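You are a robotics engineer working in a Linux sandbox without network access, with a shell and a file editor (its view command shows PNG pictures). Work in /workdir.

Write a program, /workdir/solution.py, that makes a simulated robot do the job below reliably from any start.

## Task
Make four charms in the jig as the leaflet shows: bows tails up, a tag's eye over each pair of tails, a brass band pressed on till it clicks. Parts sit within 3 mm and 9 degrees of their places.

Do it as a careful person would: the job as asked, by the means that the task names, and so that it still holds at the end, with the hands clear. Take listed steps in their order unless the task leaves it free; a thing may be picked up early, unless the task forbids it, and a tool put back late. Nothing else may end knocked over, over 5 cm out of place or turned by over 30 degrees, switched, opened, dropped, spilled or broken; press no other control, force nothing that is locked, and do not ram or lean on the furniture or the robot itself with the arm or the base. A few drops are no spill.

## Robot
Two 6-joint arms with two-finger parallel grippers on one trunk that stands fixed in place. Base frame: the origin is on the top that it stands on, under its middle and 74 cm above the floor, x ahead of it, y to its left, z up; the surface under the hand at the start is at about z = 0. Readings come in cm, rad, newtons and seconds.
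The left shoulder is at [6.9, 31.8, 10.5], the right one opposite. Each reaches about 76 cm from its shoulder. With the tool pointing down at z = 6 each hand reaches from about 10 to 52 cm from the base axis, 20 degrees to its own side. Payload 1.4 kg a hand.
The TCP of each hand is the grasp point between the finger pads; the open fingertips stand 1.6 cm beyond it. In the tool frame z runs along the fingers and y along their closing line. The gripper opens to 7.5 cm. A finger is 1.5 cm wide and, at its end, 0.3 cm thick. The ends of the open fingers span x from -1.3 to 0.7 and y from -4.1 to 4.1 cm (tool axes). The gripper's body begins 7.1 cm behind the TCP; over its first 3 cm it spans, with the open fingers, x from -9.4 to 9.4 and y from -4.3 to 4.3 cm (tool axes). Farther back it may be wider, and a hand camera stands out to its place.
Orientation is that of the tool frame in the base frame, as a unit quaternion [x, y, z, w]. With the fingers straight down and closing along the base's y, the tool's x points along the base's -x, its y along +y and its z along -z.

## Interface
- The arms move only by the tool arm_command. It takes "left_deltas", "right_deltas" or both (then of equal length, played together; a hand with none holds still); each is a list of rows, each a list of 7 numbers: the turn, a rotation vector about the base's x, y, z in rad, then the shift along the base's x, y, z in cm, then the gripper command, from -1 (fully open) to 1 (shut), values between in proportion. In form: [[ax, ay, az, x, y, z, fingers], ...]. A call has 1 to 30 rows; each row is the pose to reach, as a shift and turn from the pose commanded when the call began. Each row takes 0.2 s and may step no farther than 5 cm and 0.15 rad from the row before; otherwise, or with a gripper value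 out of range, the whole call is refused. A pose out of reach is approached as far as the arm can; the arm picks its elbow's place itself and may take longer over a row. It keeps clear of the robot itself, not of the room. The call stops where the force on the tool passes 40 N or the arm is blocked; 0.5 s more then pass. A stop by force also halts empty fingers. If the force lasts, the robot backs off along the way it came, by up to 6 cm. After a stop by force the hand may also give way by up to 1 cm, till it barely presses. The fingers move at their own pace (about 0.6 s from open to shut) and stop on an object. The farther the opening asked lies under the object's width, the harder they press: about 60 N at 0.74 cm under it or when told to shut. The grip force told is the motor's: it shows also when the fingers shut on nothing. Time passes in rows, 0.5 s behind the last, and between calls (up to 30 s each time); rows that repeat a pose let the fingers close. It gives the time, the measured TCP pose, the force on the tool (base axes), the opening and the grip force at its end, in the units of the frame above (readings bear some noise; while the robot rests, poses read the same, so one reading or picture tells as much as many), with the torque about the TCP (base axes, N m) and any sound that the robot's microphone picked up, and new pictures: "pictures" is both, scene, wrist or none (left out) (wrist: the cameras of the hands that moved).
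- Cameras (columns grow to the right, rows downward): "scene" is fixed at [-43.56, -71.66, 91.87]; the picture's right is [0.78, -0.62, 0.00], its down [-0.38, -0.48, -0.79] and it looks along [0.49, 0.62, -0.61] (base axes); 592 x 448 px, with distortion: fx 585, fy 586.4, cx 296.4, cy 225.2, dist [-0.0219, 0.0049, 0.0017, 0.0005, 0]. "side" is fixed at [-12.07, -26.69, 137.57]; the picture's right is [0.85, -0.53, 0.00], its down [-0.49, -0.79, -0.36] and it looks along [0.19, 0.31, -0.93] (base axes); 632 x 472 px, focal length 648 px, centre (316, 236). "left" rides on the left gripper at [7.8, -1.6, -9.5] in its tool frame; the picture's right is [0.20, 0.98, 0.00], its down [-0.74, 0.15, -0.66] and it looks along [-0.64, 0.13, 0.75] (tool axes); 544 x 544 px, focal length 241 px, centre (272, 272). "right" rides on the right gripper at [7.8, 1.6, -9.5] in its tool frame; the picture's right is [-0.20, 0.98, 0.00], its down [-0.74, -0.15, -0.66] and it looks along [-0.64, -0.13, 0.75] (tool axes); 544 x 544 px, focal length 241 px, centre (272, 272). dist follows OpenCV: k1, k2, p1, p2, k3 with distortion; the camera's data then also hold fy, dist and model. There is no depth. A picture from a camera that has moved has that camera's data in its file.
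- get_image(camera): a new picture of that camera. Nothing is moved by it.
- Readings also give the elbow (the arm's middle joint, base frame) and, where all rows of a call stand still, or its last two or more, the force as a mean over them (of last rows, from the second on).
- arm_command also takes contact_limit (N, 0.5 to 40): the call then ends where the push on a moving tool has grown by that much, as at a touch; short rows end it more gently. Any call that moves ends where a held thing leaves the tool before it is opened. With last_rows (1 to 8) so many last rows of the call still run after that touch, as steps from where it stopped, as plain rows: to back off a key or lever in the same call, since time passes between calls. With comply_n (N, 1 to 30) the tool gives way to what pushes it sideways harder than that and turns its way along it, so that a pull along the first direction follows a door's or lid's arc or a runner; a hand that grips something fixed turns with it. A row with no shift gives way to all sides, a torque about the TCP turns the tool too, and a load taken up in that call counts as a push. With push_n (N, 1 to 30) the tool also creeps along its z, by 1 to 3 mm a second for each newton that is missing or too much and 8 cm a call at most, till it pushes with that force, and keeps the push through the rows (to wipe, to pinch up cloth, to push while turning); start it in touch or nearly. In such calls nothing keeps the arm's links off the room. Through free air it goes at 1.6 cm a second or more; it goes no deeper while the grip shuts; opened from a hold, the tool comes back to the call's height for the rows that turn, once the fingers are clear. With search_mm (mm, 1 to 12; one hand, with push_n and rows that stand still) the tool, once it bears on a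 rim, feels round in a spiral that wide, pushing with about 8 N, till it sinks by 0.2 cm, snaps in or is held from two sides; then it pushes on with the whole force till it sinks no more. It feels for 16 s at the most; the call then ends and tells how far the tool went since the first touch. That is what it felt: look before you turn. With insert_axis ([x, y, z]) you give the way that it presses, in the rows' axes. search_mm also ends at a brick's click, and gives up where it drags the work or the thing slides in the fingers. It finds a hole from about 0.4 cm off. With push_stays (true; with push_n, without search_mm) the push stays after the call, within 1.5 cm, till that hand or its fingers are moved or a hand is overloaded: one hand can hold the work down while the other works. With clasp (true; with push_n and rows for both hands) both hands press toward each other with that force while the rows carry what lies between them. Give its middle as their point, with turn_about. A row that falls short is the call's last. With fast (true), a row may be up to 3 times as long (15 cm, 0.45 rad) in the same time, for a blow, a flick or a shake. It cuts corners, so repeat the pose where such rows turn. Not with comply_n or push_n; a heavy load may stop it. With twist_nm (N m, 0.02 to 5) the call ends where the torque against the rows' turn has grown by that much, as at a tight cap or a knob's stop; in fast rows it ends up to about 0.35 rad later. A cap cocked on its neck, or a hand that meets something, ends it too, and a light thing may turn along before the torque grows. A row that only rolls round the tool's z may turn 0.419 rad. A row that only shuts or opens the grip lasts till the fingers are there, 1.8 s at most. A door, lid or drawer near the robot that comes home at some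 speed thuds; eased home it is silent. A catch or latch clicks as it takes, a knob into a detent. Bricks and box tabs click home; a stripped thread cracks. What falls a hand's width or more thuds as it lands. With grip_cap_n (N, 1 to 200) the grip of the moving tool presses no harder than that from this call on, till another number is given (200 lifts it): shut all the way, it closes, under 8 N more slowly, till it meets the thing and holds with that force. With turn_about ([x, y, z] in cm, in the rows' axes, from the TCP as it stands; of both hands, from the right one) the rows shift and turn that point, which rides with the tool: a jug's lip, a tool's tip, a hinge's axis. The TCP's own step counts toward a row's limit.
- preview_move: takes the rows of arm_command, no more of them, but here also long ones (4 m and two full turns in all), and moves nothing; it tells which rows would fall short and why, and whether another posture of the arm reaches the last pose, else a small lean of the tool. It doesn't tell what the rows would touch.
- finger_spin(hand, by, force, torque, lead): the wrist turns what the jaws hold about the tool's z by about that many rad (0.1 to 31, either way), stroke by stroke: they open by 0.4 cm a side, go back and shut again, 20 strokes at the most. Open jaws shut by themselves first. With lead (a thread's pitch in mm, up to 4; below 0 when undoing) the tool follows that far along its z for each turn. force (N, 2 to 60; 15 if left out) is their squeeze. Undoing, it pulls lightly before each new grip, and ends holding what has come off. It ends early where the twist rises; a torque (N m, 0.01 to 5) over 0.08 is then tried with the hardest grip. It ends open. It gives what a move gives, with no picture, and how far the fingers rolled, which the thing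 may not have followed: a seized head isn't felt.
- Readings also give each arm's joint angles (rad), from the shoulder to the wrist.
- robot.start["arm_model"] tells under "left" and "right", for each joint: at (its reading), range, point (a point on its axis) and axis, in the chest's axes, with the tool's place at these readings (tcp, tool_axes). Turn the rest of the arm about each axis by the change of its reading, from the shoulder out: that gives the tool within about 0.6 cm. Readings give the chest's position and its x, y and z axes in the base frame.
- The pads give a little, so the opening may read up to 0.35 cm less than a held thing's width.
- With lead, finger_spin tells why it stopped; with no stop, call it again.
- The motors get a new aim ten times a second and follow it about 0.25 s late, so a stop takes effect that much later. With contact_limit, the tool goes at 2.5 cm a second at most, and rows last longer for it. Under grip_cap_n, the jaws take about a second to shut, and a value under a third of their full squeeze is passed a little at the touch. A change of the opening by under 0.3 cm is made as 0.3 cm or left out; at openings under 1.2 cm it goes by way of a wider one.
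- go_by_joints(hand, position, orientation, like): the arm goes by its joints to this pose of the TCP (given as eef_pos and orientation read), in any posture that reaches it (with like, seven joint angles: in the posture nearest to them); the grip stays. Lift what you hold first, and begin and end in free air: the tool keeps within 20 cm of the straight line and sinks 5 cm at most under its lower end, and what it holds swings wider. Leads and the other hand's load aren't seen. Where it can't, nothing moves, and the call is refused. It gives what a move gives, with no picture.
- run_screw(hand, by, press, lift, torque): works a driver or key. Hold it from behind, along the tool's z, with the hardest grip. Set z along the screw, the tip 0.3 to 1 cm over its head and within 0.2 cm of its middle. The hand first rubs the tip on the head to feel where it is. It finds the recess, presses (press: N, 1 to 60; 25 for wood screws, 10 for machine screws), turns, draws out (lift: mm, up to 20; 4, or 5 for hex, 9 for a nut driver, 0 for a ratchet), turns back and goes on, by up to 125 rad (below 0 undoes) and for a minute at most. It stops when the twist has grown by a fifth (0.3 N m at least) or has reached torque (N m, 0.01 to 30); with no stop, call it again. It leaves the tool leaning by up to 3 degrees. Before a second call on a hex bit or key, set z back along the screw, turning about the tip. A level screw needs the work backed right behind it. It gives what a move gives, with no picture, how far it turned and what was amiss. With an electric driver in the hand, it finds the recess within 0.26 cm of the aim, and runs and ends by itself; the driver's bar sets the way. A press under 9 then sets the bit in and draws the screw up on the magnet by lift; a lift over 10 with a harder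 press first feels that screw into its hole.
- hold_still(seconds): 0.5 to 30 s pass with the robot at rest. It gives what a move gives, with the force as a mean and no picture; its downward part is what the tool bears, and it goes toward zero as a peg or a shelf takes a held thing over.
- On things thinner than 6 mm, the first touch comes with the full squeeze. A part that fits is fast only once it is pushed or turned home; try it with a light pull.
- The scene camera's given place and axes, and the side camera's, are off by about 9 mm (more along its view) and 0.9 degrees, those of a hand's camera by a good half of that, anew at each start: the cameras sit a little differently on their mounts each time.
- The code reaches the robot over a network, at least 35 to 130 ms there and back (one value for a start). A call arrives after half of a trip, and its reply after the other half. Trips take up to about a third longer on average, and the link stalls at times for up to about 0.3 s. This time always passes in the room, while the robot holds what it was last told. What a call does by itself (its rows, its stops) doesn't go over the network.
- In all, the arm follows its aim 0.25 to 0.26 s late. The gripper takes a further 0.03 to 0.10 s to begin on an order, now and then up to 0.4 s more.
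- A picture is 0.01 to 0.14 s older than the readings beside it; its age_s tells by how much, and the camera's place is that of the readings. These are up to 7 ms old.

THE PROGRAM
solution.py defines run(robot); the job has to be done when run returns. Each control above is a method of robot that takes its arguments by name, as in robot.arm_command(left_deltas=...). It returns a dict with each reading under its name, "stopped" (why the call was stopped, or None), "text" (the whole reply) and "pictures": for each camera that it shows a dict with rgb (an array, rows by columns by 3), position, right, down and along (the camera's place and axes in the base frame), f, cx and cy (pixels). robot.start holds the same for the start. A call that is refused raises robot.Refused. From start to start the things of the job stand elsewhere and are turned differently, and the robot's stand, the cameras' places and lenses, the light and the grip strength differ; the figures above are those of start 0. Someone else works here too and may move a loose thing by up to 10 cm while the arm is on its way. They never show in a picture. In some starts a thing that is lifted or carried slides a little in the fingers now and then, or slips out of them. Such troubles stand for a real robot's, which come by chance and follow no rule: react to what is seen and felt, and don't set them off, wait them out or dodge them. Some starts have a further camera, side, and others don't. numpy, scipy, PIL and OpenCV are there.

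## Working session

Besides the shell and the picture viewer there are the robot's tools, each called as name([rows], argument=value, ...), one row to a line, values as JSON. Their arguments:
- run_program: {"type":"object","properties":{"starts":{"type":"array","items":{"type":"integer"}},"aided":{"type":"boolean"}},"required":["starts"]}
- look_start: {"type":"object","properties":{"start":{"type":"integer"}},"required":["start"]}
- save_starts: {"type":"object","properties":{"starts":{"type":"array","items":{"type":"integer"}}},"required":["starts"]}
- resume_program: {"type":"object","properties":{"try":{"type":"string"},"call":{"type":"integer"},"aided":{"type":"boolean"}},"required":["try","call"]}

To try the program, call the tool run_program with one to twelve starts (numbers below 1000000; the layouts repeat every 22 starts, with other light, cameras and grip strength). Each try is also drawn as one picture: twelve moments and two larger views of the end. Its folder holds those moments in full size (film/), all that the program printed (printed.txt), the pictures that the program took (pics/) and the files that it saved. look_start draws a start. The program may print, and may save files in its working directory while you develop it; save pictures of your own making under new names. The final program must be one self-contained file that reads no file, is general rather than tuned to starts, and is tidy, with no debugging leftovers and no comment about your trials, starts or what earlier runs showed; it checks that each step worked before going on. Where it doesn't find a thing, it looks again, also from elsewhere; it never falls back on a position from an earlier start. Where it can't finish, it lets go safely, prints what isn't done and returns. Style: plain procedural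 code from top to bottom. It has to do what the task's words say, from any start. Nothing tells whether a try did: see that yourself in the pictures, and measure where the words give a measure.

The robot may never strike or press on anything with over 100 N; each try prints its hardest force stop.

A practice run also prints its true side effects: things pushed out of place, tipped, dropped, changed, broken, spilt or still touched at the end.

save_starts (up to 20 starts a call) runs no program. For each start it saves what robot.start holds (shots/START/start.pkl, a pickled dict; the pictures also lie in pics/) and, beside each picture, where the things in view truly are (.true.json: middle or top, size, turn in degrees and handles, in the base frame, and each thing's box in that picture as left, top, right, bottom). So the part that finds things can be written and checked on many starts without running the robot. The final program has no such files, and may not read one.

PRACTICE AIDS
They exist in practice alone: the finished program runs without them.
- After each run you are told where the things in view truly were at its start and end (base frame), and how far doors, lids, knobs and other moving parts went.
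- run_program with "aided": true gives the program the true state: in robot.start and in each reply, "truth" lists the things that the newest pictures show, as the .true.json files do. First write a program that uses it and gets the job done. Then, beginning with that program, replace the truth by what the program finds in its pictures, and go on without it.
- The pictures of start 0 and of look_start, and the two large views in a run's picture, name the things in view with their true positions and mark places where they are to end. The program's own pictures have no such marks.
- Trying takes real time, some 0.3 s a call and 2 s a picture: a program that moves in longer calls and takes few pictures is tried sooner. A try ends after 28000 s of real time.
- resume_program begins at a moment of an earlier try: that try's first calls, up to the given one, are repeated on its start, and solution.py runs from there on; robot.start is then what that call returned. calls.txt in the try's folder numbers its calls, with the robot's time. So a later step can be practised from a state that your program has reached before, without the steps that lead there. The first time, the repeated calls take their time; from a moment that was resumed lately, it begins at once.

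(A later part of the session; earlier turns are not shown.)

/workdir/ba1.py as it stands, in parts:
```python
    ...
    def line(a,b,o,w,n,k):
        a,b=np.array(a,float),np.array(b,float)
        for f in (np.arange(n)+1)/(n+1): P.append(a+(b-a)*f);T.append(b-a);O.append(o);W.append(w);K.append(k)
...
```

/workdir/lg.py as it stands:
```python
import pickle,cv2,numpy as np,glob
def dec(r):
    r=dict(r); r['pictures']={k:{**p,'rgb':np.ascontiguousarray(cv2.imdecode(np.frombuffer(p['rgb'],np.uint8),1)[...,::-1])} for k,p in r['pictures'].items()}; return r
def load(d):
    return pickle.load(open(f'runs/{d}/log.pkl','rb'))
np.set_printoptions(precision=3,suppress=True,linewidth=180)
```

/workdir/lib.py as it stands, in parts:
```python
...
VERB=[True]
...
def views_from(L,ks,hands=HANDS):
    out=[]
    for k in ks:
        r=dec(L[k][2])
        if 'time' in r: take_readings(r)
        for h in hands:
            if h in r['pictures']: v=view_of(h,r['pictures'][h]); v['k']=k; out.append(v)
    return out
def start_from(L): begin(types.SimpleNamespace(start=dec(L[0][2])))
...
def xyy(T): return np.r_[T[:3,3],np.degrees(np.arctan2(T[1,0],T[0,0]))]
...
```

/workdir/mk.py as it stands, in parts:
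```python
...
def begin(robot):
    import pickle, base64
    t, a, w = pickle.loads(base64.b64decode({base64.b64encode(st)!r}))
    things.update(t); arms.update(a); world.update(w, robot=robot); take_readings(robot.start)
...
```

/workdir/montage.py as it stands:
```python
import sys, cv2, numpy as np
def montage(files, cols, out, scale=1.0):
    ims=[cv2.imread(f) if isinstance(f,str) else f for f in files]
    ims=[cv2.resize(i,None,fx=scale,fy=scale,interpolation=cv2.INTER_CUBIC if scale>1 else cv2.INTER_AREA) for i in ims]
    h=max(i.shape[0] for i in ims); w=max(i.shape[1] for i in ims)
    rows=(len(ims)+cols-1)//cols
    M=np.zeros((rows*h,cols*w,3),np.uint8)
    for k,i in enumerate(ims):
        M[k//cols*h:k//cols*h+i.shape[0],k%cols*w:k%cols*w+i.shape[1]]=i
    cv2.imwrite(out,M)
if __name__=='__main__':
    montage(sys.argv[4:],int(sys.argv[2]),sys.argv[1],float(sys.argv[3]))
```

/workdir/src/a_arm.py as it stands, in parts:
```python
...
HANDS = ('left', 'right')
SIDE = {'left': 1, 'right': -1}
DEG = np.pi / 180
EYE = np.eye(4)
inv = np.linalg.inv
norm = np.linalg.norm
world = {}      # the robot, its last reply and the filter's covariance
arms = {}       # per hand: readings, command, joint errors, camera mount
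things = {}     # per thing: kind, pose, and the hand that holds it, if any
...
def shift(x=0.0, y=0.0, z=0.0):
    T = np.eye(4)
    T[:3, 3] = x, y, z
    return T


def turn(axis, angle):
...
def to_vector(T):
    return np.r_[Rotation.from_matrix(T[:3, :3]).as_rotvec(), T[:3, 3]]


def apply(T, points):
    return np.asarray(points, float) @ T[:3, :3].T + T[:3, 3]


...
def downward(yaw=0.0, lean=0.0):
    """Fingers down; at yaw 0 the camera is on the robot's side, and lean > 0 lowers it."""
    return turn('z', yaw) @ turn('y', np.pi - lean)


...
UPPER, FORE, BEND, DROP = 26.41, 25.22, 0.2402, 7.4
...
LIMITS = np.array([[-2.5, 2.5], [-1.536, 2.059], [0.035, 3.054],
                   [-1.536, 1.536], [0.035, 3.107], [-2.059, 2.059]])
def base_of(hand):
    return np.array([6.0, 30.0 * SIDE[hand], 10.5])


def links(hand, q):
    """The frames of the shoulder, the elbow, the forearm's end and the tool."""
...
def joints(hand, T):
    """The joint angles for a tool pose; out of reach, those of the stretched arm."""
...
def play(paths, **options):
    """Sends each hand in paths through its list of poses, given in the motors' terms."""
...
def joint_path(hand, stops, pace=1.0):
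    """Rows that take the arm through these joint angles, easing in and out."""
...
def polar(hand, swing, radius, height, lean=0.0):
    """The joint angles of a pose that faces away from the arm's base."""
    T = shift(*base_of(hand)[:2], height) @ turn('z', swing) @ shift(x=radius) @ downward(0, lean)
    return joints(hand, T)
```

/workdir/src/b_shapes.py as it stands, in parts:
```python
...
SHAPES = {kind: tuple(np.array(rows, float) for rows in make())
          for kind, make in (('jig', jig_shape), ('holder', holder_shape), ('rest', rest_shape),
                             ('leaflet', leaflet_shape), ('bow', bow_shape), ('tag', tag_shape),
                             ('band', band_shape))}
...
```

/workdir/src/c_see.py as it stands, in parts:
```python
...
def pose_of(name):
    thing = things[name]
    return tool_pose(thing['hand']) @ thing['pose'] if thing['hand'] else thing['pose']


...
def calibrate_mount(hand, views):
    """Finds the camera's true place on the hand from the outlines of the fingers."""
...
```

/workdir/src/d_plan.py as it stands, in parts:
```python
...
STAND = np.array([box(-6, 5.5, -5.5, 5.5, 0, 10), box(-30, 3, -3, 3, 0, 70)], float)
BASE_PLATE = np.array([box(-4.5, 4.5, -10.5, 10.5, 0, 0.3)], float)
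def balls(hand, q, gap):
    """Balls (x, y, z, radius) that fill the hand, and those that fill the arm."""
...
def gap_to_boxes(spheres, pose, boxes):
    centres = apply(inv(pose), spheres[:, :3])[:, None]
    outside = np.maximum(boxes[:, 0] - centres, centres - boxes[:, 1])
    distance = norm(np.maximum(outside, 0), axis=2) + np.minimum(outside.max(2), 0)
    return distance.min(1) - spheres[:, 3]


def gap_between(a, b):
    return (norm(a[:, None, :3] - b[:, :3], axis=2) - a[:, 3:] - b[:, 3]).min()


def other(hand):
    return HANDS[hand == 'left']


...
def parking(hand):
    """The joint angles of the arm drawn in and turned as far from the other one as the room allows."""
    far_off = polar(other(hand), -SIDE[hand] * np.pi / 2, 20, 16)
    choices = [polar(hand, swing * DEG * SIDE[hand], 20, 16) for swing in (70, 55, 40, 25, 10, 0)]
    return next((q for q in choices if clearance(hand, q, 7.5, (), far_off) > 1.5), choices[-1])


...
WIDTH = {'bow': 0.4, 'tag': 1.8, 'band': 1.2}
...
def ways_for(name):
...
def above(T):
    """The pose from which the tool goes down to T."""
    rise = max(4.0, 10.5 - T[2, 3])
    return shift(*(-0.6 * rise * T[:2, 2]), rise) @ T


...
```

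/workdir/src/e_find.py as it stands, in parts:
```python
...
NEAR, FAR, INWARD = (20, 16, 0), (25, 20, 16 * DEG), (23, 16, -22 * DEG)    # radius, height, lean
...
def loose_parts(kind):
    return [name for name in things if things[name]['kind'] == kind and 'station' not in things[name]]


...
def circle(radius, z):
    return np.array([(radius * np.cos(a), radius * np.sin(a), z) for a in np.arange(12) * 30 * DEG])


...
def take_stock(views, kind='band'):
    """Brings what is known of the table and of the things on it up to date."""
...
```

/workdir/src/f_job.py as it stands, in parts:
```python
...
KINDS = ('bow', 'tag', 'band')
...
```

```bash
cd /workdir && cat src/f_job.py; cat t9.py; cat mk.py; cat dev.py
```

```text
# ---------------------------------------------------------------- fine moves

def newest_view(hand):
    return view_of(hand, world['reply']['pictures'][hand])


def look(hand, name=None):
    """Learns from the hand's newest picture; gives the fixtures that it shows, and the named part if it does."""
    view = newest_view(hand)
    near = [fixture for fixture in FIXTURES if norm((pose_of(fixture) - tool_pose(hand))[:2, 3]) < 30]
    seen = [fixture for fixture in near if align(view, fixture, search=(0.7, 1.4))]
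    return seen + ([name] if name and align(view, name, (6, 3, 2), 0.45) else [])


def move(hand, goal, step=2.0):
    """Goes straight to a pose nearby, making up for the joints' known errors and their friction."""
    arm = arms[hand]
    change = joints(hand, goal) - joints(hand, tool_pose(hand))
    lag = 0.4 * (joints(hand, arm['aim']) - arm['q']) + 0.0045 * np.tanh(change / 0.008)
    play({hand: line_path(hand, forward(hand, arm['q'] + change + lag), step)}, pictures='wrist')


def miss_of(hand, goal):
    return ((tool_pose(hand) - goal) @ shift(z=TIP))[:3, 3]


def servo(hand, goal_of, name, tolerance, tries):
    """Moves and looks until the tool is at a goal that the pictures refine; gives the things last seen."""
    for _ in range(tries):
        move(hand, goal_of())
        seen = look(hand, name)
        miss = miss_of(hand, goal_of())
        trace('miss', miss, arms[hand]['force'], seen)
        if norm(miss[:2]) < tolerance and abs(miss[2]) < 1.5 * tolerance:
            break
    return seen


def set_fingers(hand, gap, **options):
    arms[hand]['grip'] = grip_for(gap)
    play({hand: [arms[hand]['aim']] * 2}, pictures='wrist', **options)


def rise(hand):
    start = tool_pose(hand)
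    move(hand, shift(z=2.2) @ start, 0.8)
    move(hand, above(start))


# ---------------------------------------------------------------- taking a part

SQUEEZE = {'bow': 15, 'tag': 200, 'band': 200}


def find_again(hand, name):
    """Checks, from above a part, that it is there, and learns its exact place."""
    thing, view, seen = things[name], newest_view(hand), look(hand)
    if 'home' in thing:
        require(thing['home'][0] in seen, f"the {thing['home'][0]} is not where it was")
        follow_home(name)
        return align(view, name, (6, 3, 2), 0.45, search=(0.4,))
    if thing['kind'] == 'bow' and not thing.get('lying'):
        return align(view, name, (6, 3, 2), 0.6, search=(0.4, 0.8))
    poses = sorted([pose for pose, _ in sightings(view, thing['kind'])], key=lambda pose: norm((pose - thing['pose'])[:2, 3]))
    if not poses or norm((poses[0] - thing['pose'])[:2, 3]) > 2.5:
        return False
    rest_part(name, poses[0])
    return align(view, name, (6, 3, 2), 0.45) or thing['kind'] == 'band'


def still_there(hand, name, seen):
    thing = things[name]
    if name in seen or (thing['kind'] == 'bow' and 'home' in thing and 'holder' in seen):
        return True
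    return thing['kind'] == 'band' and any(norm((pose - thing['pose'])[:2, 3]) < 0.6
                                           for pose, _ in sightings(newest_view(hand), 'band'))


def holding(hand, name):
    width = WIDTH[things[name]['kind']]
    return width - 0.32 < arms[hand]['gap'] < width + (0.45 if things[name].get('lying') else 0.2)


def pick(plan):
    """Takes a part up; False if a close look shows that it needs another plan."""
    name, hand, G = plan['name'], plan['hand'], plan['take']
    thing, kind = things[name], things[name]['kind']
    planned = pose_of(name)
    park(other(hand))
    arms[hand]['grip'] = grip_for(WIDTH[kind] + 1.0)
    require(travel(hand, above(planned @ G), pictures='wrist'), f'no way leads to the {kind}')
    there = find_again(hand, name)
    if there and (norm(to_vector(inv(planned) @ pose_of(name))[:3]) > 0.35
                  or clearance(hand, joints(hand, pose_of(name) @ G), WIDTH[kind] + 1.0, [name]) < -0.1):
        return False
    for height, tolerance, tries in ((4.0, 0.5, 1), (1.8, 0.2, 3)):
        there = there and still_there(hand, name, servo(hand, lambda: shift(z=height) @ pose_of(name) @ G, name, tolerance, tries))
        if there and height > 2 and kind == 'band' and not thing.get('lying') and not looks_upright(newest_view(hand), name):
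            trace('LYING', name)
            things[name]['lying'] = True
            move(hand, above(pose_of(name) @ G))
            return False
    if not there and 'home' not in thing:
        del things[name]
    require(there, f'the {kind} is not where it was')
    servo(hand, lambda: pose_of(name) @ G, name, 0.12, 4)
    if kind == 'tag' and 'home' not in thing:
        move(hand, shift(z=-0.25) @ pose_of(name) @ G)
    set_fingers(hand, 0, grip_cap_n=SQUEEZE[kind])
    require(holding(hand, name), f'the fingers missed the {kind}')
    look(hand)
    off = to_vector(inv(tool_pose(hand)) @ pose_of(name) @ G)
    trace('closed', name, arms[hand]['gap'], off)
    gripped = to_pose(off * [0, 1, kind == 'bow', 1, 0, 1]) @ inv(plan['put'])
    set_thing(name, gripped, (0.01, 0.01, 0.01, 0.1, 0.1, 0.1), hand)
    things[name].pop('home', None)
    rise(hand)
    require(holding(hand, name), f'the {kind} slipped')
    return True


# ---------------------------------------------------------------- placing a part

ENTRY = {'bow': 0.9, 'tag': 2.2, 'band': 1.9}       # height over its seat at which a part meets the jig or the tails
DESCENT = {'bow': (0.6, 0.3, 0), 'tag': (1.95, 1.6, 1.0, 0.4, 0), 'band': (1.6, 1.1, 0.3)}
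SHIFTS = [shift(x, y) for x, y in ((0, 0), (0, 0), (-0.15, 0), (0.15, 0), (0, 0.15), (0, -0.15))]
TWISTS = [turn('z', yaw * DEG) for yaw in (0, 7, -7, 14, -14, 0)]


def set_down(plan):
    """Stands the held part on the table."""
    name, hand = plan['name'], plan['hand']
    goal = plan['target'] @ plan['put']
    require(travel(hand, above(goal), pictures='wrist'), 'no way leads to a free place')
    require(holding(hand, name), f"the {things[name]['kind']} slipped")
    servo(hand, lambda: shift(z=1.2) @ goal, None, 0.25, 2)
    servo(hand, lambda: shift(z=-0.1) @ goal, None, 0.2, 2)
    set_fingers(hand, WIDTH[things[name]['kind']] + 1.0)
    rest_part(name, shift(z=-plan['target'][2, 3]) @ plan['target'], 0.5)
    things[name].update(lying=False, tried=goal[:3, 1])
    rise(hand)


def track(hand, name):
    """Follows a held tag, which pivots between the pads if it is pushed."""
    if things[name]['kind'] == 'tag':
        set_thing(name, things[name]['pose'], (0.02, 0.1, 0.01, 0.1, 0.05, 0.05), hand)
        ok = align(newest_view(hand), name)
        trace('track', ok, things[name]['pose'][:3, 3], things[name]['pose'][2, 0])


def insert(plan):
    """Lowers the held part into its seat; where it is stopped, lifts it and tries again a little aside."""
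    name, hand, station, G = plan['name'], plan['hand'], plan['station'], plan['put']
    kind = things[name]['kind']
    spin = turn('z', yaw_of(inv(seat_of(kind, station)) @ plan['target']))
    key = (EYE_X if kind == 'tag' else 0, 0, 0)

    def goal(height, change=EYE):
        seat = seat_of(kind, station) @ change @ spin
        T = seat @ turn('z', -yaw_of(G @ things[name]['pose'])) @ G
        return shift(*(apply(seat @ shift(z=height), key) - apply(T @ things[name]['pose'], key))) @ T

    def slope():
        return (G @ things[name]['pose'])[2, 0]

    require(travel(hand, above(goal(0)), pictures='wrist'), 'no way leads to the jig')
    look(hand)
    for change in TWISTS if kind == 'bow' else SHIFTS:
        require(holding(hand, name), f'the {kind} slipped')
        track(hand, name)
        level = inv(things[name]['pose'])
        if abs(slope()) > 0.06 and strain(hand, plan['target'] @ level, WIDTH[kind] + 0.8, parts_at(station)) < np.inf:
            G = level
        require(abs(slope()) < 0.3, f'the {kind} has turned in the fingers')
        seen = servo(hand, lambda: goal(ENTRY[kind] + 1.2, change), None, 0.25, 2)
        require('jig' in seen, 'the jig is not to be seen')
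        track(hand, name)
        servo(hand, lambda: goal(ENTRY[kind] + 0.25, change), None, 0.08, 6)
        require(holding(hand, name), f'the {kind} slipped')
        before = slope()
        for height in DESCENT[kind]:
            wanted = change if kind == 'bow' or height > ENTRY[kind] - 0.5 else EYE
            move(hand, goal(height, wanted), 0.4)
            look(hand)
            track(hand, name)
            short = miss_of(hand, goal(height))
            trace('down', name, height, short, arms[hand]['force'])
            if short[2] > (0.55 if height else 0.45) or (slope() - before > 0.12 and height > 0.9):
                trace('BLOCKED', name, height, short, round(before, 2), round(slope(), 2))
                move(hand, goal(ENTRY[kind] + 0.8, change), 0.8)
                break
        else:
            return
    raise RuntimeError(f'the {kind} does not go in')


def press(hand):
    """Pushes the held band down, a little harder each time; gives whether it clicked."""
    arm = arms[hand]
    for _ in range(14):
        clicked = 'snap' in str(play({hand: line_path(hand, shift(z=-0.5) @ arm['aim'], 0.25)}).get('heard'))
        trace('press', arm['force'], arm['read'][:3, 3], clicked)
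        if clicked or arm['force'][2] > 34:
            break
    trace('pressed', arm['force'][2], clicked)
    play({hand: line_path(hand, shift(z=-0.3) @ arm['read'], 1.0)})
    return clicked


def press_home(plan):
    """Presses the band on; if it stays silent, takes it higher up and presses again."""
    hand = plan['hand']
    for _ in range(2):
        if press(hand):
            return True
        set_fingers(hand, WIDTH['band'] + 0.9)
        servo(hand, lambda: shift(z=0.35) @ plan['target'] @ plan['put'], None, 0.15, 2)
        set_fingers(hand, 0)
    return press(hand)


def leave_seated(plan):
    """Lets a part go in its seat and draws back; gives whether the pictures show it there."""
    name, hand, station = plan['name'], plan['hand'], plan['station']
    kind = things[name]['kind']
    set_fingers(hand, WIDTH[kind] + 0.9)
    things[name].update(station=station, home=('jig', seat_in_jig(kind, station)), doubt=0.0)
    follow_home(name)
    seen = look(hand, name)
    rise(hand)
    seen += look(hand, name)
    off = to_vector(inv(seat_of(kind, station)) @ pose_of(name))
    trace('result', name, name in seen, off)
    return name in seen and norm(off[3:]) < 0.4


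# ---------------------------------------------------------------- the job

KINDS = ('bow', 'tag', 'band')
ORDER = [(kind, 0) for kind in KINDS] + [(kind, station) for kind in KINDS for station in (1, 2, 3)]


def choose(kind, station):
    """A plan for the next move: straight to the seat if one of the parts allows it, else to the table."""
    for name in things:
        if 'home' in things[name]:
            follow_home(name)
    names = sorted(loose_parts(kind), key=lambda name: things[name]['doubt'])
    seats = spins_of(kind, seat_of(kind, station))
    plans = [plan_transfer(name, pose_of(name), ways_for(name), seats, station)
             for name in names if not things[name].get('lying')]
    best = min(filter(None, plans), key=lambda plan: plan['cost'] + things[plan['name']]['doubt'], default=None)
    limit = things[best['name']]['doubt'] - 4 if best else np.inf
    names.sort(key=lambda name: things[name]['doubt'] + norm((pose_of(name) - seats[0])[:2, 3]) / 30)
    relays = (plan_relay(name, pose_of(name), ways_for(name), station) for name in names if things[name]['doubt'] < limit)
    return next(filter(None, relays), best)


def band_in_the_way():
    """A plan to move a band that lies on or against the jig to the open table, or None."""
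    for name in loose_parts('band'):
        room = gap_to_boxes(np.array([[*pose_of(name)[:3, 3], 0]]), pose_of('jig'), SHAPES['jig'][0])[0]
        plan = room < 1.5 and things[name]['doubt'] < 5 and plan_relay(name, pose_of(name), ways_for(name), 1)
        if plan:
            return plan
    return None


def free_hands(station):
    """After trouble: lifts the hands, and puts down what they still hold."""
    for hand in HANDS:
        name = held_by(hand)
        if name and not holding(hand, name):
            del things[name]
            name = None
        if not name and arms[hand]['grip'] > 0.9:
            set_fingers(hand, arms[hand]['gap'] + 1.0)
        if tool_pose(hand)[2, 3] < 8.5:
            rise(hand)
        if name:
            G = inv(things[name]['pose'])
            plan = plan_relay(name, None, [(0, G, G)], station)
            require(plan, 'there is no free place on the table')
            set_down(plan)


def fit_part(kind, station):
    """Brings a part of that kind to its seat; gives what went wrong, or None."""
    troubles = []
    searched = True
    for _ in range(16):
        plan = None
        try:
            if not searched:
                free_hands(station)
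                take_stock(look_round(*ROUNDS[2 - len(troubles) % 2]), kind)
                searched = True
            plan = band_in_the_way() or choose(kind, station)
            require(plan, f'no {kind} within reach was found')
            trace('plan', plan['name'], plan['station'], plan['hand'], plan['cost'], plan['take'][:3, 2], plan['target'][:3, 3])
            if not pick(plan):
                trace('REPLAN', plan['name'])
                things[plan['name']]['doubt'] += 0.3
            elif plan['station'] is None:
                trace('RELAY', plan['name'])
                set_down(plan)
            else:
                insert(plan)
                clicked = kind != 'band' or press_home(plan)
                seated = leave_seated(plan)
                if kind == 'band':
                    return None if clicked else 'the band did not click'
                if seated:
                    return None
                del things[plan['name']]
                raise RuntimeError(f'the {kind} did not stay in its seat')
        except (RuntimeError, world['robot'].Refused) as trouble:
            trace('TROUBLE', kind, station, trouble)
            troubles.append(str(trouble))
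            searched = False
            if plan and plan['name'] in things:
                things[plan['name']]['doubt'] += 3
            if len(troubles) > 5:
                break
    return troubles[-1] if troubles else f'no {kind} could be taken'


def run(robot):
    begin(robot)
    try:
        survey()
        failed = set()
        for kind, station in ORDER:
            trouble = station not in failed and not any(things[name]['kind'] == kind for name in parts_at(station)) and fit_part(kind, station)
            if trouble:
                failed.add(station)
                print(f'Not done: charm {station + 1}, {kind}: {trouble}.')
                free_hands(station)
        for hand in HANDS:
            park(hand)
        play({hand: [arms[hand]['aim']] for hand in HANDS}, pictures='both')
    except (RuntimeError, robot.Refused) as trouble:
        print(f'Not done: {trouble}.')
# offline: survey from logged pictures, then the plans
from lib import *
import sys,time
VERB[0]=False
for d in sys.argv[1:]:
    L=load(d); start_from(L)
    n=next(k for k in range(8,40) if 'grip_cap_n' in L[k][1])
    ks=[k for k in range(2,n) if L[k][2].get('pictures') and max(L[k][2][h+'_finger_gap'] for h in L[k][2]['pictures'] if h in HANDS)>7]
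    V=views_from(L,ks); t0=time.time()
    for h in HANDS: calibrate_mount(h,[v for v in V if v['hand']==h][:3])
    take_stock(V[:6])
    for x in loose_parts('band'): del things[x]
    take_stock(V)
    for h in HANDS: arms[h]['q']=parking(h)
    out=['%.0fs'%(time.time()-t0),len(loose_parts('band'))]
    def f(p): return '-' if not p else '%s%.1f%s'%(p['hand'][0],p['cost'],'' if p['station'] is not None else '>(%d,%d,%d)'%tuple(xyy(p['target'])[[0,1,3]]))
    t0=time.time()
    for _ in range(4):
        p=band_in_the_way()
        if not p: break
        out.append('clr '+f(p)); rest_part(p['name'],p['target'])
    for kind,st in ORDER:
        o=kind[:2]+str(st)+':'
        for _ in range(3):
            p=choose(kind,st); o+=f(p)
            if not p: break
            if p['station'] is None: rest_part(p['name'],shift(z=-p['target'][2,3])@p['target']); things[p['name']].pop('home',None)
            else: things[p['name']].update(station=st,home=('jig',seat_in_jig(kind,st))); break
        out.append(o)
    print(d[4:],*out,'%.0fs'%(time.time()-t0))
# builds solution.py: python3 mk.py [extra.py] [try call]   (try call: embeds that moment's state for resume_program)
import sys,glob,pickle,base64
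a=sys.argv[1:]; extra=open(a.pop(0)).read() if a and a[0].endswith('.py') else ''
s=''.join(open(f).read() for f in sorted(glob.glob('src/*.py')))
s+='''

_tf = open('trace.txt', 'w')
np.set_printoptions(precision=3, suppress=True, linewidth=200)
def trace(*a):
    print(world.get('n'), *a, file=_tf, flush=True)
    if a[0].isupper(): print(world.get('n'), *a)
'''+extra
if a:
    st=pickle.load(open(f'runs/{a[0]}/states.pkl','rb'))[int(a[1])]
    s+=f'''
def begin(robot):
    import pickle, base64
    t, a, w = pickle.loads(base64.b64decode({base64.b64encode(st)!r}))
    things.update(t); arms.update(a); world.update(w, robot=robot); take_readings(robot.start)
def survey(): pass
'''
s+=open('dev.py').read()
compile(s,'solution.py','exec'); open('solution.py','w').write(s)


# ---- development recorder
import pickle as _pickle, time as _time, traceback as _tb, copy as _copy
_run = run
def _snap():
    return _pickle.dumps((things, arms, {k: v for k, v in world.items() if k not in ('robot', 'reply', 'view', 'views')}))
class _Rec:
    def __init__(s, robot):
        s._r = robot; s.start = robot.start; s.Refused = robot.Refused; s.log = []; s.states = []; s._put('start', {}, robot.start)
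    def _put(s, name, kw, r):
        d = dict(r)
        d['pictures'] = {k: {a: (cv2.imencode('.png', b[..., ::-1], [cv2.IMWRITE_PNG_COMPRESSION, 1])[1].tobytes() if a == 'rgb' else b) for a, b in p.items()} for k, p in (r.get('pictures') or {}).items()}
        s.log.append((name, kw, d))
    def __getattr__(s, name):
        f = getattr(s._r, name)
        def g(**kw):
            state = _snap(); r = f(**kw); s.states.append(state); s._put(name, kw, r); world['n'] = len(s.log) - 1; return r
        return g
def run(robot):
    rec = _Rec(robot); t0 = _time.time()
    try: _run(rec)
    except Exception: print(_tb.format_exc())
    rec.states.append(_snap())
    print('calls', len(rec.log), 'real', round(_time.time() - t0), 'cpu', round(_time.process_time()))
    _pickle.dump(rec.log, open('log.pkl', 'wb')); _pickle.dump(rec.states, open('states.pkl', 'wb'))
```

```bash
cd /workdir && cat lib.py | head -120; ls runs | tr '\n' ' '; cat evt.py
```

```text
from lg import *
from geo import zoom
from montage import montage
import glob as _g, types
VERB=[True]
def trace(*a):
    if VERB[0]: print(*a)
for _f in sorted(_g.glob('/workdir/src/*.py')): exec(compile(open(_f).read(),_f,'exec'))
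def views_from(L,ks,hands=HANDS):
    out=[]
    for k in ks:
        r=dec(L[k][2])
        if 'time' in r: take_readings(r)
        for h in hands:
            if h in r['pictures']: v=view_of(h,r['pictures'][h]); v['k']=k; out.append(v)
    return out
def start_from(L): begin(types.SimpleNamespace(start=dec(L[0][2])))
def overlay(view,names,win=(0,0,544,400),s=2,mask=False):
    im=zoom(np.clip(255*(view['rgb']/255)**.8,0,255).astype(np.uint8),*win,s,0)
    for n in names:
        X=inv(camera_pose(view))@pose_of(n); P,N,C=outline(view,SHAPES[things[n]['kind']][1],X)
        if not len(P): continue
        keep=in_sight(view,pixels(view,apply(X,P)))&~behind(P,inv(X)[:3,3],SHAPES[things[n]['kind']][0])
        for u in pixels(view,apply(X,P[keep])): cv2.circle(im,tuple(((u+.5-win[:2])*s*4).astype(int)),5,(255,255,0) if things[n]['kind'] in('bow','tag','band') else (255,0,255),-1,cv2.LINE_AA,2)
    if mask:
        cs,_=cv2.findContours(gripper_mask(view).astype(np.uint8),cv2.RETR_LIST,cv2.CHAIN_APPROX_NONE)
        for c in cs: cv2.polylines(im,[((c+.5-win[:2])*s).astype(np.int32)],True,(0,255,255))
    return im
def xyy(T): return np.r_[T[:3,3],np.degrees(np.arctan2(T[1,0],T[0,0]))]
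class Try:
    def __init__(s,d): s.L=load(d); s.S=pickle.load(open(f'runs/{d}/states.pkl','rb'))
    def at(s,k,before=False,hand=None):
        """state after the program has digested reply k (or before), and the view of reply k"""
        t,a,w=pickle.loads(s.S[k-1 if before else k]); things.clear(); things.update(t); arms.clear(); arms.update(a); world.clear(); world.update(w)
        r=dec(s.L[k][2])
        if 'time' in r: take_readings(r)
        hs=[h for h in HANDS if h in r['pictures'] and hand in (None,h)]
        return view_of(hs[0],r['pictures'][hs[0]]) if hs else None
def sheet(ims,out,n=3):
    ims=list(ims)
    while len(ims)%n and len(ims)>n: ims.append(ims[0]*0)
    cv2.imwrite(out,np.vstack([np.hstack(ims[i:i+n]) for i in range(0,len(ims),n)]))
def around(view,p,h):
    u=pixels(view,apply(inv(camera_pose(view)),p)); u=np.clip(np.rint(u).astype(int),h,544-h); return (u[0]-h,u[1]-h,u[0]+h,u[1]+h)
003_start9 004_start9 005_start18 006_start2 006_start6 007_start0 007_start1 007_start10 007_start11 007_start2 007_start3 007_start4 007_start5 007_start6 007_start7 007_start8 007_start9 008_start0 009_start0 010_start1 010_start11 010_start12 010_start13 010_start2 010_start3 010_start4 010_start5 010_start6 010_start7 010_start8 010_start9 011_start1 011_start11 011_start12 011_start13 011_start2 011_start3 011_start4 011_start5 011_start6 011_start7 011_start8 011_start9 012_start0 012_start10 012_start14 012_start15 012_start16 012_start17 012_start18 012_start19 012_start20 012_start21 # places at which a thing shows up anew while no hand holds it
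import sys
from lg import *
for d in sys.argv[1:]:
    L=load(d); known=[]; out=[]; cnt={}
    for k,(m,kw,r) in enumerate(L):
        if 'truth' not in r or 'left_eef_pos' not in r: continue
        for t in r['truth']:
            n=t['name'].split()[-1]; c=np.array(t.get('centre',t.get('top')))
            if any(np.linalg.norm(c-r[h+'_eef_pos'])<4.5 and r[h+'_finger_force']>3 and r[h+'_finger_gap']>0.05 for h in('left','right')): continue
            if any(a==n and np.linalg.norm(c-b)<0.6 for a,b in known): continue
            known.append((n,c)); cnt[n]=cnt.get(n,0)+1
            near=any(np.linalg.norm(c-r[h+'_eef_pos'])<4.5 for h in('left','right'))
            if cnt[n]>(4 if n in('bow','tag','band') else 1) and not(near and t['tilt']<12 and c[2]>2.5): out.append(f"{k}:{n}{c.tolist()} t{t['tilt']}{' near' if near else ''}")
    print(d,len(L),'; '.join(out[:8]))
```

```bash
cd /workdir && cat > t10.py <<'EOF'
# offline: cache the surveyed state of a run
from lib import *
import sys,time,os
VERB[0]=False
def surveyed(d):
    f=f'v/surv_{d}.pkl'
    if not os.path.exists(f):
        L=load(d); start_from(L)
        n=next(k for k in range(8,40) if 'grip_cap_n' in L[k][1])
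        ks=[k for k in range(2,n) if L[k][2].get('pictures') and max(L[k][2][h+'_finger_gap'] for h in L[k][2]['pictures'] if h in HANDS)>7]
        V=views_from(L,ks)
        for h in HANDS: calibrate_mount(h,[v for v in V if v['hand']==h][:3])
        take_stock(V[:6])
        for x in loose_parts('band'): del things[x]
        take_stock(V)
        pickle.dump((things,arms,{k:v for k,v in world.items() if k not in('robot','reply')}),open(f,'wb'))
    t,a,w=pickle.load(open(f,'rb')); things.clear(); things.update(t); arms.clear(); arms.update(a); world.clear(); world.update(w)
    for h in HANDS: arms[h]['q']=parking(h)
RUNS=['012_start0','011_start1','011_start2','011_start3','011_start4','011_start5','011_start6','011_start7','011_start8','011_start9','012_start10','011_start11','011_start12','011_start13']+['012_start%d'%k for k in range(14,22)]
def why(hand,q,gap,ignore=(),other_q=None):
    sp=np.r_[q-LIMITS[:,0],LIMITS[:,1]-q,q[2]-BEND-0.25]-0.05
    if sp.min()<0: return ('lim%d'%sp.argmin(),sp.min()-1)
    on_hand,on_arm=balls(hand,q,gap); moving=np.vstack([on_hand,on_arm[3:]])
    other_arm=np.vstack(balls(other(hand),parking(other(hand)),7.5))
    room={'table':(moving[:,2]-moving[:,3]).min(),'stand':gap_to_boxes(moving,EYE,STAND).min()-0.5,'self':gap_between(on_hand,on_arm[:5])-.5,'other':gap_between(moving,other_arm)-4,'wall':world['left edge']+.5-(moving[:,1]+moving[:,3]).max()}
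    for h in HANDS: room['plate'+h]=gap_to_boxes(on_hand,shift(*base_of(h)[:2]),BASE_PLATE).min()
    for name,thing in things.items():
        if name=='leaflet': room[name]=gap_to_boxes(moving,thing['pose'],SHAPES[name][0]).min()-.7
        elif name not in ignore: room[name]=gap_to_boxes(on_hand,thing['pose'],SHAPES[thing['kind']][0]).min()
    k=min(room,key=room.get); return k,room[k]
def best_pick(name,hand):
    kind=things[name]['kind']; out=[]
    for c,G,_ in ways_for(name):
        T=pose_of(name)@G
        a=why(hand,joints(hand,T),WIDTH[kind]+1,[name]); b=why(hand,joints(hand,above(T)),WIDTH[kind]+1,[name])
        w=min((a[1]-.03,a[0]),(b[1]-.3,'up:'+b[0])); out.append((round(w[0],2),w[1],T[:3,2].round(1).tolist()))
    return max(out),sum(o[0]>0 for o in out)
if __name__=='__main__':
    for d in RUNS if len(sys.argv)<2 else [RUNS[int(a)] for a in sys.argv[1:]]:
        surveyed(d)
        o=[]
        for n in things:
            if things[n]['kind'] in KINDS:
                r=[best_pick(n,h) for h in HANDS]
                if max(x[1] for x in r)<2: o.append(f'\n    {n} {xyy(pose_of(n)).round(1)} {r}')
        print(d,'jig',xyy(pose_of('jig')).round(0),'bands',len(loose_parts('band')),*o,flush=True)
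EOF
(python3 t10.py 0 1 2 3 4 5 6 7 8 9 10 > v/a.txt 2>&1 &  python3 t10.py 11 12 13 14 15 16 17 18 19 20 21 > v/b.txt 2>&1; wait); cat v/a.txt v/b.txt | cut -c1-230
```

```text
012_start0 jig [24. 15. -0. -1.] bands 4
011_start1 jig [24. 15. -0. -0.] bands 3
011_start2 jig [20. 25. -0. -1.] bands 4
011_start3 jig [ 25. -15.  -0.  -2.] bands 4 
    tag 9 [ 16.7 -37.    1.8  -1.8] [((np.float64(-1.6), 'up:lim12', [0.6, -0.0, -0.8]), np.int64(0)), ((np.float64(-0.16), 'self', [-0.3, 0.0, -0.9]), np.int64(0))]
011_start4 jig [ 25. -15.  -0.  -1.] bands 4
011_start5 jig [24.  5. -0. -1.] bands 4 
    tag 8 [ 16.8 -31.1   1.8 -22. ] [((np.float64(-1.6), 'up:lim12', [0.6, -0.2, -0.8]), np.int64(0)), ((np.float64(-0.7), 'self', [-0.3, 0.1, -0.9]), np.int64(0))]
011_start6 jig [ 25. -15.  -0.  -0.] bands 4 
    tag 8 [ 16.8 -39.6   1.8 -20.2] [((np.float64(-1.6), 'up:lim12', [0.6, -0.2, -0.8]), np.int64(0)), ((np.float64(0.26), 'rest', [-0.3, 0.1, -0.9]), np.int64(1))]
011_start7 jig [24. -6. -0. -1.] bands 4
011_start8 jig [24. 15. -0. -0.] bands 4
011_start9 jig [19. 15. -0. -1.] bands 4
012_start10 jig [15. 26. -0. -1.] bands 4
011_start11 jig [ 24. -16.  -0.  -1.] bands 4
011_start12 jig [ 25. -16.  -0.  -3.] bands 4
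011_start13 jig [25. 20. -0.  0.] bands 4
012_start14 jig [20. 20. -0.  1.] bands 4
012_start15 jig [24. -5. -0.  0.] bands 4
012_start16 jig [ 25. -15.  -0.   1.] bands 4 
    band 13 [ 28.8 -18.7   0.8   0. ] [((np.float64(-0.47), 'jig', [0.5, -0.1, -0.9]), np.int64(0)), ((np.float64(-0.15), 'jig', [-0.2, 0.0, -1.0]), np.int64(0))]
012_start17 jig [24. 15. -0.  1.] bands 4
012_start18 jig [24.  5. -0.  1.] bands 4
012_start19 jig [24. 15. -0.  0.] bands 4 
    band 14 [24.3 11.4  0.8  0. ] [((np.float64(-0.03), 'jig', [0.5, 0.0, -0.9]), np.int64(0)), ((np.float64(-0.03), 'jig', [0.5, 0.0, -0.9]), np.int64(0))]
012_start20 jig [24. 15. -0. -1.] bands 4
012_start21 jig [23. 15. -0.  1.] bands 4
```

```bash
cd /workdir && cat > x_prev.py <<'EOF'

def run(robot):
    import pickle
    begin(robot)
    play({hand: joint_path(hand, [polar(hand, 0.0, *NEAR)]) for hand in HANDS})
    out = []
    rng = np.random.default_rng(0)
    for hand in HANDS:
        n = 0
        while n < 130:
            r, sw, z = rng.uniform(5, 15), rng.uniform(-0.8, 0.8), rng.choice([2.5, 4, 4, 10.5])
            yaw, lean = rng.choice([0, 0, 0, rng.uniform(-1, 1)]), rng.uniform(-45, 10) * DEG
            T = shift(*base_of(hand)[:2], z) @ turn('z', sw) @ shift(x=r) @ turn('z', yaw * 1.2 - sw * (yaw == 0)) @ downward(0, lean)
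            q = joints(hand, T)
            if min((q - LIMITS[:, 0]).min(), (LIMITS[:, 1] - q).min()) < 0.02: continue
            a, b = balls(hand, q, 7.5)
            g = gap_between(a, b[:5])
            if not -3 < g < 1.2: continue
            n += 1
            aim = arms[hand]['aim']
            row = [*map(float, to_vector(T @ inv(aim))[:3]), *map(float, (T - aim)[:3, 3]), -1.0]
            try: text = robot.preview_move(**{hand + '_deltas': [row]})['text']
            except robot.Refused as e: text = 'REFUSED ' + str(e)
            out.append((hand, T, q, g, text))
    pickle.dump(out, open('prev.pkl', 'wb'))
EOF
python3 mk.py x_prev.py && grep -l preview *.py | head
```

```text
solution.py
x3.py
x_prev.py
```

run_program(starts=[10], aided=true)

```text
start 10: the program ran to its end; ended at 18 s after 261 calls; force stops 0; side effects: none; picture: runs/013_start10/film.png
truly, at the start (base frame, cm): stiff-tailed bow middle [7.6, 59.5, 2.8], turned -68.0 degrees; blank tag middle [10.4, 1.4, 2.0], turned 2.0 degrees; stiff-tailed bow middle [10.3, 52.8, 2.8], turned -68.0 degrees; blank tag middle [10.5, -3.0, 2.0], turned 2.0 degrees; stiff-tailed bow middle [13.5, 61.9, 2.8], turned -68.0 degrees; blank tag middle [10.7, -7.4, 2.0], turned 2.0 degrees; stiff-tailed bow middle [16.2, 55.2, 2.8], turned -68.0 degrees; blank tag middle [10.8, -11.8, 2.0], turned 2.0 degrees; brass crimp band middle [26.5, -18.7, 0.5], turned 49.0 degrees; brass crimp band middle [28.6, 4.3, 0.5], turned 0.0 degrees; brass crimp band middle [22.2, 7.7, 0.5], turned -84.0 degrees; brass crimp band middle [18.8, -20.6, 0.5], turned -126.0 degrees; leaflet middle [45.3, 18.9, 13.3], turned -86.0 degrees; box of crimp bands middle [53.6, -19.0, 4.0],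 turned -96.0 degrees; bow holder middle [11.9, 57.3, 0.8], turned -68.0 degrees; tag rest middle [13.6, -5.1, 0.9], turned -88.0 degrees
truly, at the end (base frame, cm): stiff-tailed bow middle [7.6, 59.5, 2.8], turned -68.0 degrees; blank tag middle [10.4, 1.4, 2.0], turned 2.0 degrees; stiff-tailed bow middle [10.3, 52.8, 2.8], turned -68.0 degrees; blank tag middle [10.5, -3.0, 2.0], turned 2.0 degrees; stiff-tailed bow middle [13.5, 61.9, 2.8], turned -68.0 degrees; blank tag middle [10.7, -7.4, 2.0], turned 2.0 degrees; stiff-tailed bow middle [16.2, 55.2, 2.8], turned -68.0 degrees; blank tag middle [10.8, -11.8, 2.0], turned 2.0 degrees; brass crimp band middle [26.5, -18.7, 0.5], turned 49.0 degrees; brass crimp band middle [28.6, 4.3, 0.5], turned 0.0 degrees; brass crimp band middle [22.2, 7.7, 0.5], turned -84.0 degrees; brass crimp band middle [18.8, -20.6, 0.5], turned -126.0 degrees; leaflet middle [45.3, 18.9, 13.3], turned -86.0 degrees; tag rest middle [13.6, -5.1, 0.9], turned -88.0 degrees; box of crimp bands middle [53.6, -19.0, 4.0], turned -96.0 degrees; bow holder middle [11.9, 57.3, 0.8], turned -68.0 degrees
calls 262 real 70 cpu 1
```

```bash
cd /workdir && python3 - <<'EOF' | cut -c1-330 | head -60
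import pickle,re,collections,numpy as np
o=pickle.load(open('runs/013_start10/prev.pkl','rb'))
c=collections.defaultdict(list)
for h,T,q,g,t in o: c[re.sub(r'-?\d+(\.\d+)?','N',t)].append((round(g,1),t))
for k,v in c.items():
    gs=np.array([a for a,_ in v]); print(len(v),'gap range',gs.min(),gs.max(),np.percentile(gs,[10,50,90])); print('   ',v[0][1].replace('\n',' | '))
EOF
```

```text
109 gap range -2.8 1.2 [-1.7  -0.2   0.82]
    every row is in reach
17 gap range -2.9 -0.0 [-2.72 -2.2  -0.28]
    left hand would fall short: row 1 (row 1: the arm would meet the robot's body; short by 6.8 cm and 0.052 rad; no clear posture reaches the last pose from here)
53 gap range -2.9 0.3 [-2.66 -1.7  -0.  ]
    left hand would fall short: row 1 (row 1: the arm would meet the robot's body; short by 1.6 cm and 0.105 rad; no clear posture reaches the last pose from here; it does with the tool turned by [0.244, 0.401, -0.227] rad about the base axes)
57 gap range -2.9 0.4 [-2.64 -1.6  -0.32]
    right hand would fall short: row 1 (row 1: the arm would meet the robot's body; short by 3.2 cm and 0.052 rad; no clear posture reaches the last pose from here; it does with the tool turned by [0.0, 0.262, 0.0] rad about the base axes)
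23 gap range -2.7 0.8 [-2.38 -1.7  -0.38]
    right hand would fall short: row 1 (row 1: the arm would meet the robot's body; short by 2.8 cm and 0.087 rad; no clear posture reaches the last pose from here)
1 gap range -0.5 -0.5 [-0.5 -0.5 -0.5]
    right hand would fall short: row 1 (row 1: the arm would meet the robot's body; short by 2.8 cm and 0.0 rad; another posture of the arm reaches the last pose)
```

```bash
cd /workdir && cat > t11.py <<'EOF'
from lib import *
o=pickle.load(open('runs/013_start10/prev.pkl','rb'))
rows=[]
for h,T,q,g,t in o:
    a,b=balls(h,q,7.5); b=b[:5]
    D=norm(a[:,None,:3]-b[:,:3],axis=2)-a[:,3:]-b[:,3]
    i,j=np.unravel_index(D.argmin(),D.shape)
    part='cam' if i==len(a)-2 else 'brk' if i==len(a)-1 else 'body%d'%(i-(len(a)-10)) if i>=len(a)-10 else 'fing'
    cam=a[-2,:3]-base_of(h)
    sh=links(h,q)[0]; c=apply(inv(sh),a[-2,:3])
    rows.append((part,j,round(g,1),'OK' if 'every' in t else 'x',np.round(np.hypot(*cam[:2]),1),round(cam[2]+10.5,1),c.round(1)))
import collections
c=collections.defaultdict(list)
for r in rows: c[r[:2]].append(r)
for k in sorted(c):
    v=sorted(c[k],key=lambda r:r[2])
    print(k,' '.join(('%.1f'%r[2])+('' if r[3]=='OK' else 'x') for r in v))
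import matplotlib; matplotlib.use('Agg'); import matplotlib.pyplot as plt
fig,ax=plt.subplots(1,2,figsize=(12,6))
for r in rows:
    ax[0].plot(r[4],r[5],'go' if r[3]=='OK' else 'rx'); ax[1].plot(r[6][0],r[6][1],'go' if r[3]=='OK' else 'rx')
plt.savefig('v/a.png',dpi=70)
EOF
python3 t11.py 2>&1 | cut -c1-900 | head -30
```

```text
('body4', np.int64(1)) -2.9x -2.3x -1.8x -1.3x -1.3x -0.7x
('body5', np.int64(1)) -2.2x
('brk', np.int64(2)) -2.9x -2.9x -2.7x -2.6x -2.6x -2.4x -2.3x -2.2x -1.8x -1.8x -1.7x -1.7x -1.6x -1.5x -1.5x
('brk', np.int64(3)) -2.5x -1.7x -1.4 -0.6
('cam', np.int64(1)) -2.9x -2.7x -2.6x -2.5x -2.4x -2.3x -2.2x -2.1x -2.0x -1.9x -1.9x -1.7x -1.5x -1.4x -1.2x -1.0x -1.0x -0.5 0.8 0.9
('cam', np.int64(2)) -2.9x -2.9x -2.9x -2.9x -2.9x -2.8x -2.8x -2.8x -2.7x -2.6x -2.6x -2.5x -2.5x -2.5x -2.5x -2.4x -2.4x -2.4x -2.4x -2.3x -2.3x -2.3x -2.3x -2.3x -2.3x -2.3x -2.2x -2.2x -2.1x -2.1x -2.1x -2.1x -2.1x -2.0x -2.0x -2.0x -2.0x -1.9x -1.9x -1.8 -1.8x -1.8x -1.7 -1.7x -1.7x -1.6x -1.6x -1.6 -1.6 -1.5x -1.5x -1.5x -1.4x -1.4x -1.3x -1.3x -1.3x -1.3x -1.3 -1.3x -1.3x -1.2 -1.2 -1.2x -1.2x -1.1 -1.1 -1.1x -1.0 -1.0x -1.0x -1.0x -1.0x -1.0 -1.0 -0.9x -0.9 -0.9x -0.9 -0.8 -0.8 -0.8 -0.8x -0.7x -0.7 -0.7 -0.6 -0.6 -0.6x -0.6 -0.6x -0.6x -0.5x -0.5x -0.5 -0.5x -0.4 -0.4 -0.4 -0.4x -0.4 -0.4x -0.4 -0.4 -0.4 -0.3 -0.3x -0.2 -0.2x -0.2 -0.2x -0.1 -0.1 -0.1 -0.1x -0.1 -0.1x -0.1 -0.0 0.0x 0.1 0.1 0.1 0.1 0.2 0.2x 0.2 0.3x 0.4 0.4 0.4x 0.5 0.5 0.5 0.5 0.6 0.6 0.6 0.6 0.6 0.7 0.7 0.7 0.8 0.8 0.8 0.8x 0.9 0.9 0.9 0.9 1.0 1.1 1.2 1.2 1.2
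('cam', np.int64(3)) -2.8 -2.8 -2.6 -2.5 -2.5 -2.5 -2.2 -2.2x -2.0 -2.0x -1.8 -1.7 -1.6 -1.4 -1.4 -1.2 -1.0x -0.8 -0.7 -0.7 -0.7x -0.5 -0.4x -0.2 0.2 0.2 0.3 0.3 0.4 0.4 0.6 0.7 0.7 0.8
('fing', np.int64(0)) -2.3x -2.1x -0.1x 0.1x 0.2x 0.7 0.8
('fing', np.int64(1)) -1.7x -1.6x -1.5x -1.4x -0.8x -0.2x -0.2x -0.0x -0.0x -0.0x 0.1x 0.2x 0.2x 0.6
('fing', np.int64(2)) -2.6x -1.2x 0.9
Traceback (most recent call last):
  File "/workdir/t11.py", line 18, in <module>
    import matplotlib; matplotlib.use('Agg'); import matplotlib.pyplot as plt
    ^^^^^^^^^^^^^^^^^
ModuleNotFoundError: No module named 'matplotlib'
```

```bash
cd /workdir && cat > t11.py <<'EOF'
from lib import *
o=pickle.load(open('runs/013_start10/prev.pkl','rb'))
im=np.full((500,1500,3),255,np.uint8)
for h,T,q,g,t in o:
    a,b=balls(h,q,7.5)
    if gap_between(a[:-10],b[:5])<0.8: continue
    sh=links(h,q)[0]; c=apply(inv(sh),a[-2,:3]); c[1]*=SIDE[h]
    col=(0,160,0) if 'every' in t else (0,0,255)
    cv2.circle(im,(int(100+c[0]*30),int(480-c[2]*25)),4,col,-1)
    cv2.circle(im,(int(600+c[0]*30),int(250-c[1]*25)),4,col,-1)
    cv2.circle(im,(int(1100+c[0]*30),int(250-q[1]*300)),4,col,-1)
for k in range(0,10,2):
    for x0 in (100,600,1100): cv2.line(im,(x0+k*30,0),(x0+k*30,500),(200,200,200)); cv2.putText(im,str(k),(x0+k*30,12),0,.4,0)
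for k in range(0,20,2): cv2.putText(im,str(k),(5,480-k*25),0,.4,0)
for k in range(-8,9,2): cv2.putText(im,str(k),(505,250-k*25),0,.4,0)
cv2.imwrite('v/a.png',im)
EOF
python3 t11.py 2>&1 | head
```

```text
(no output)
```

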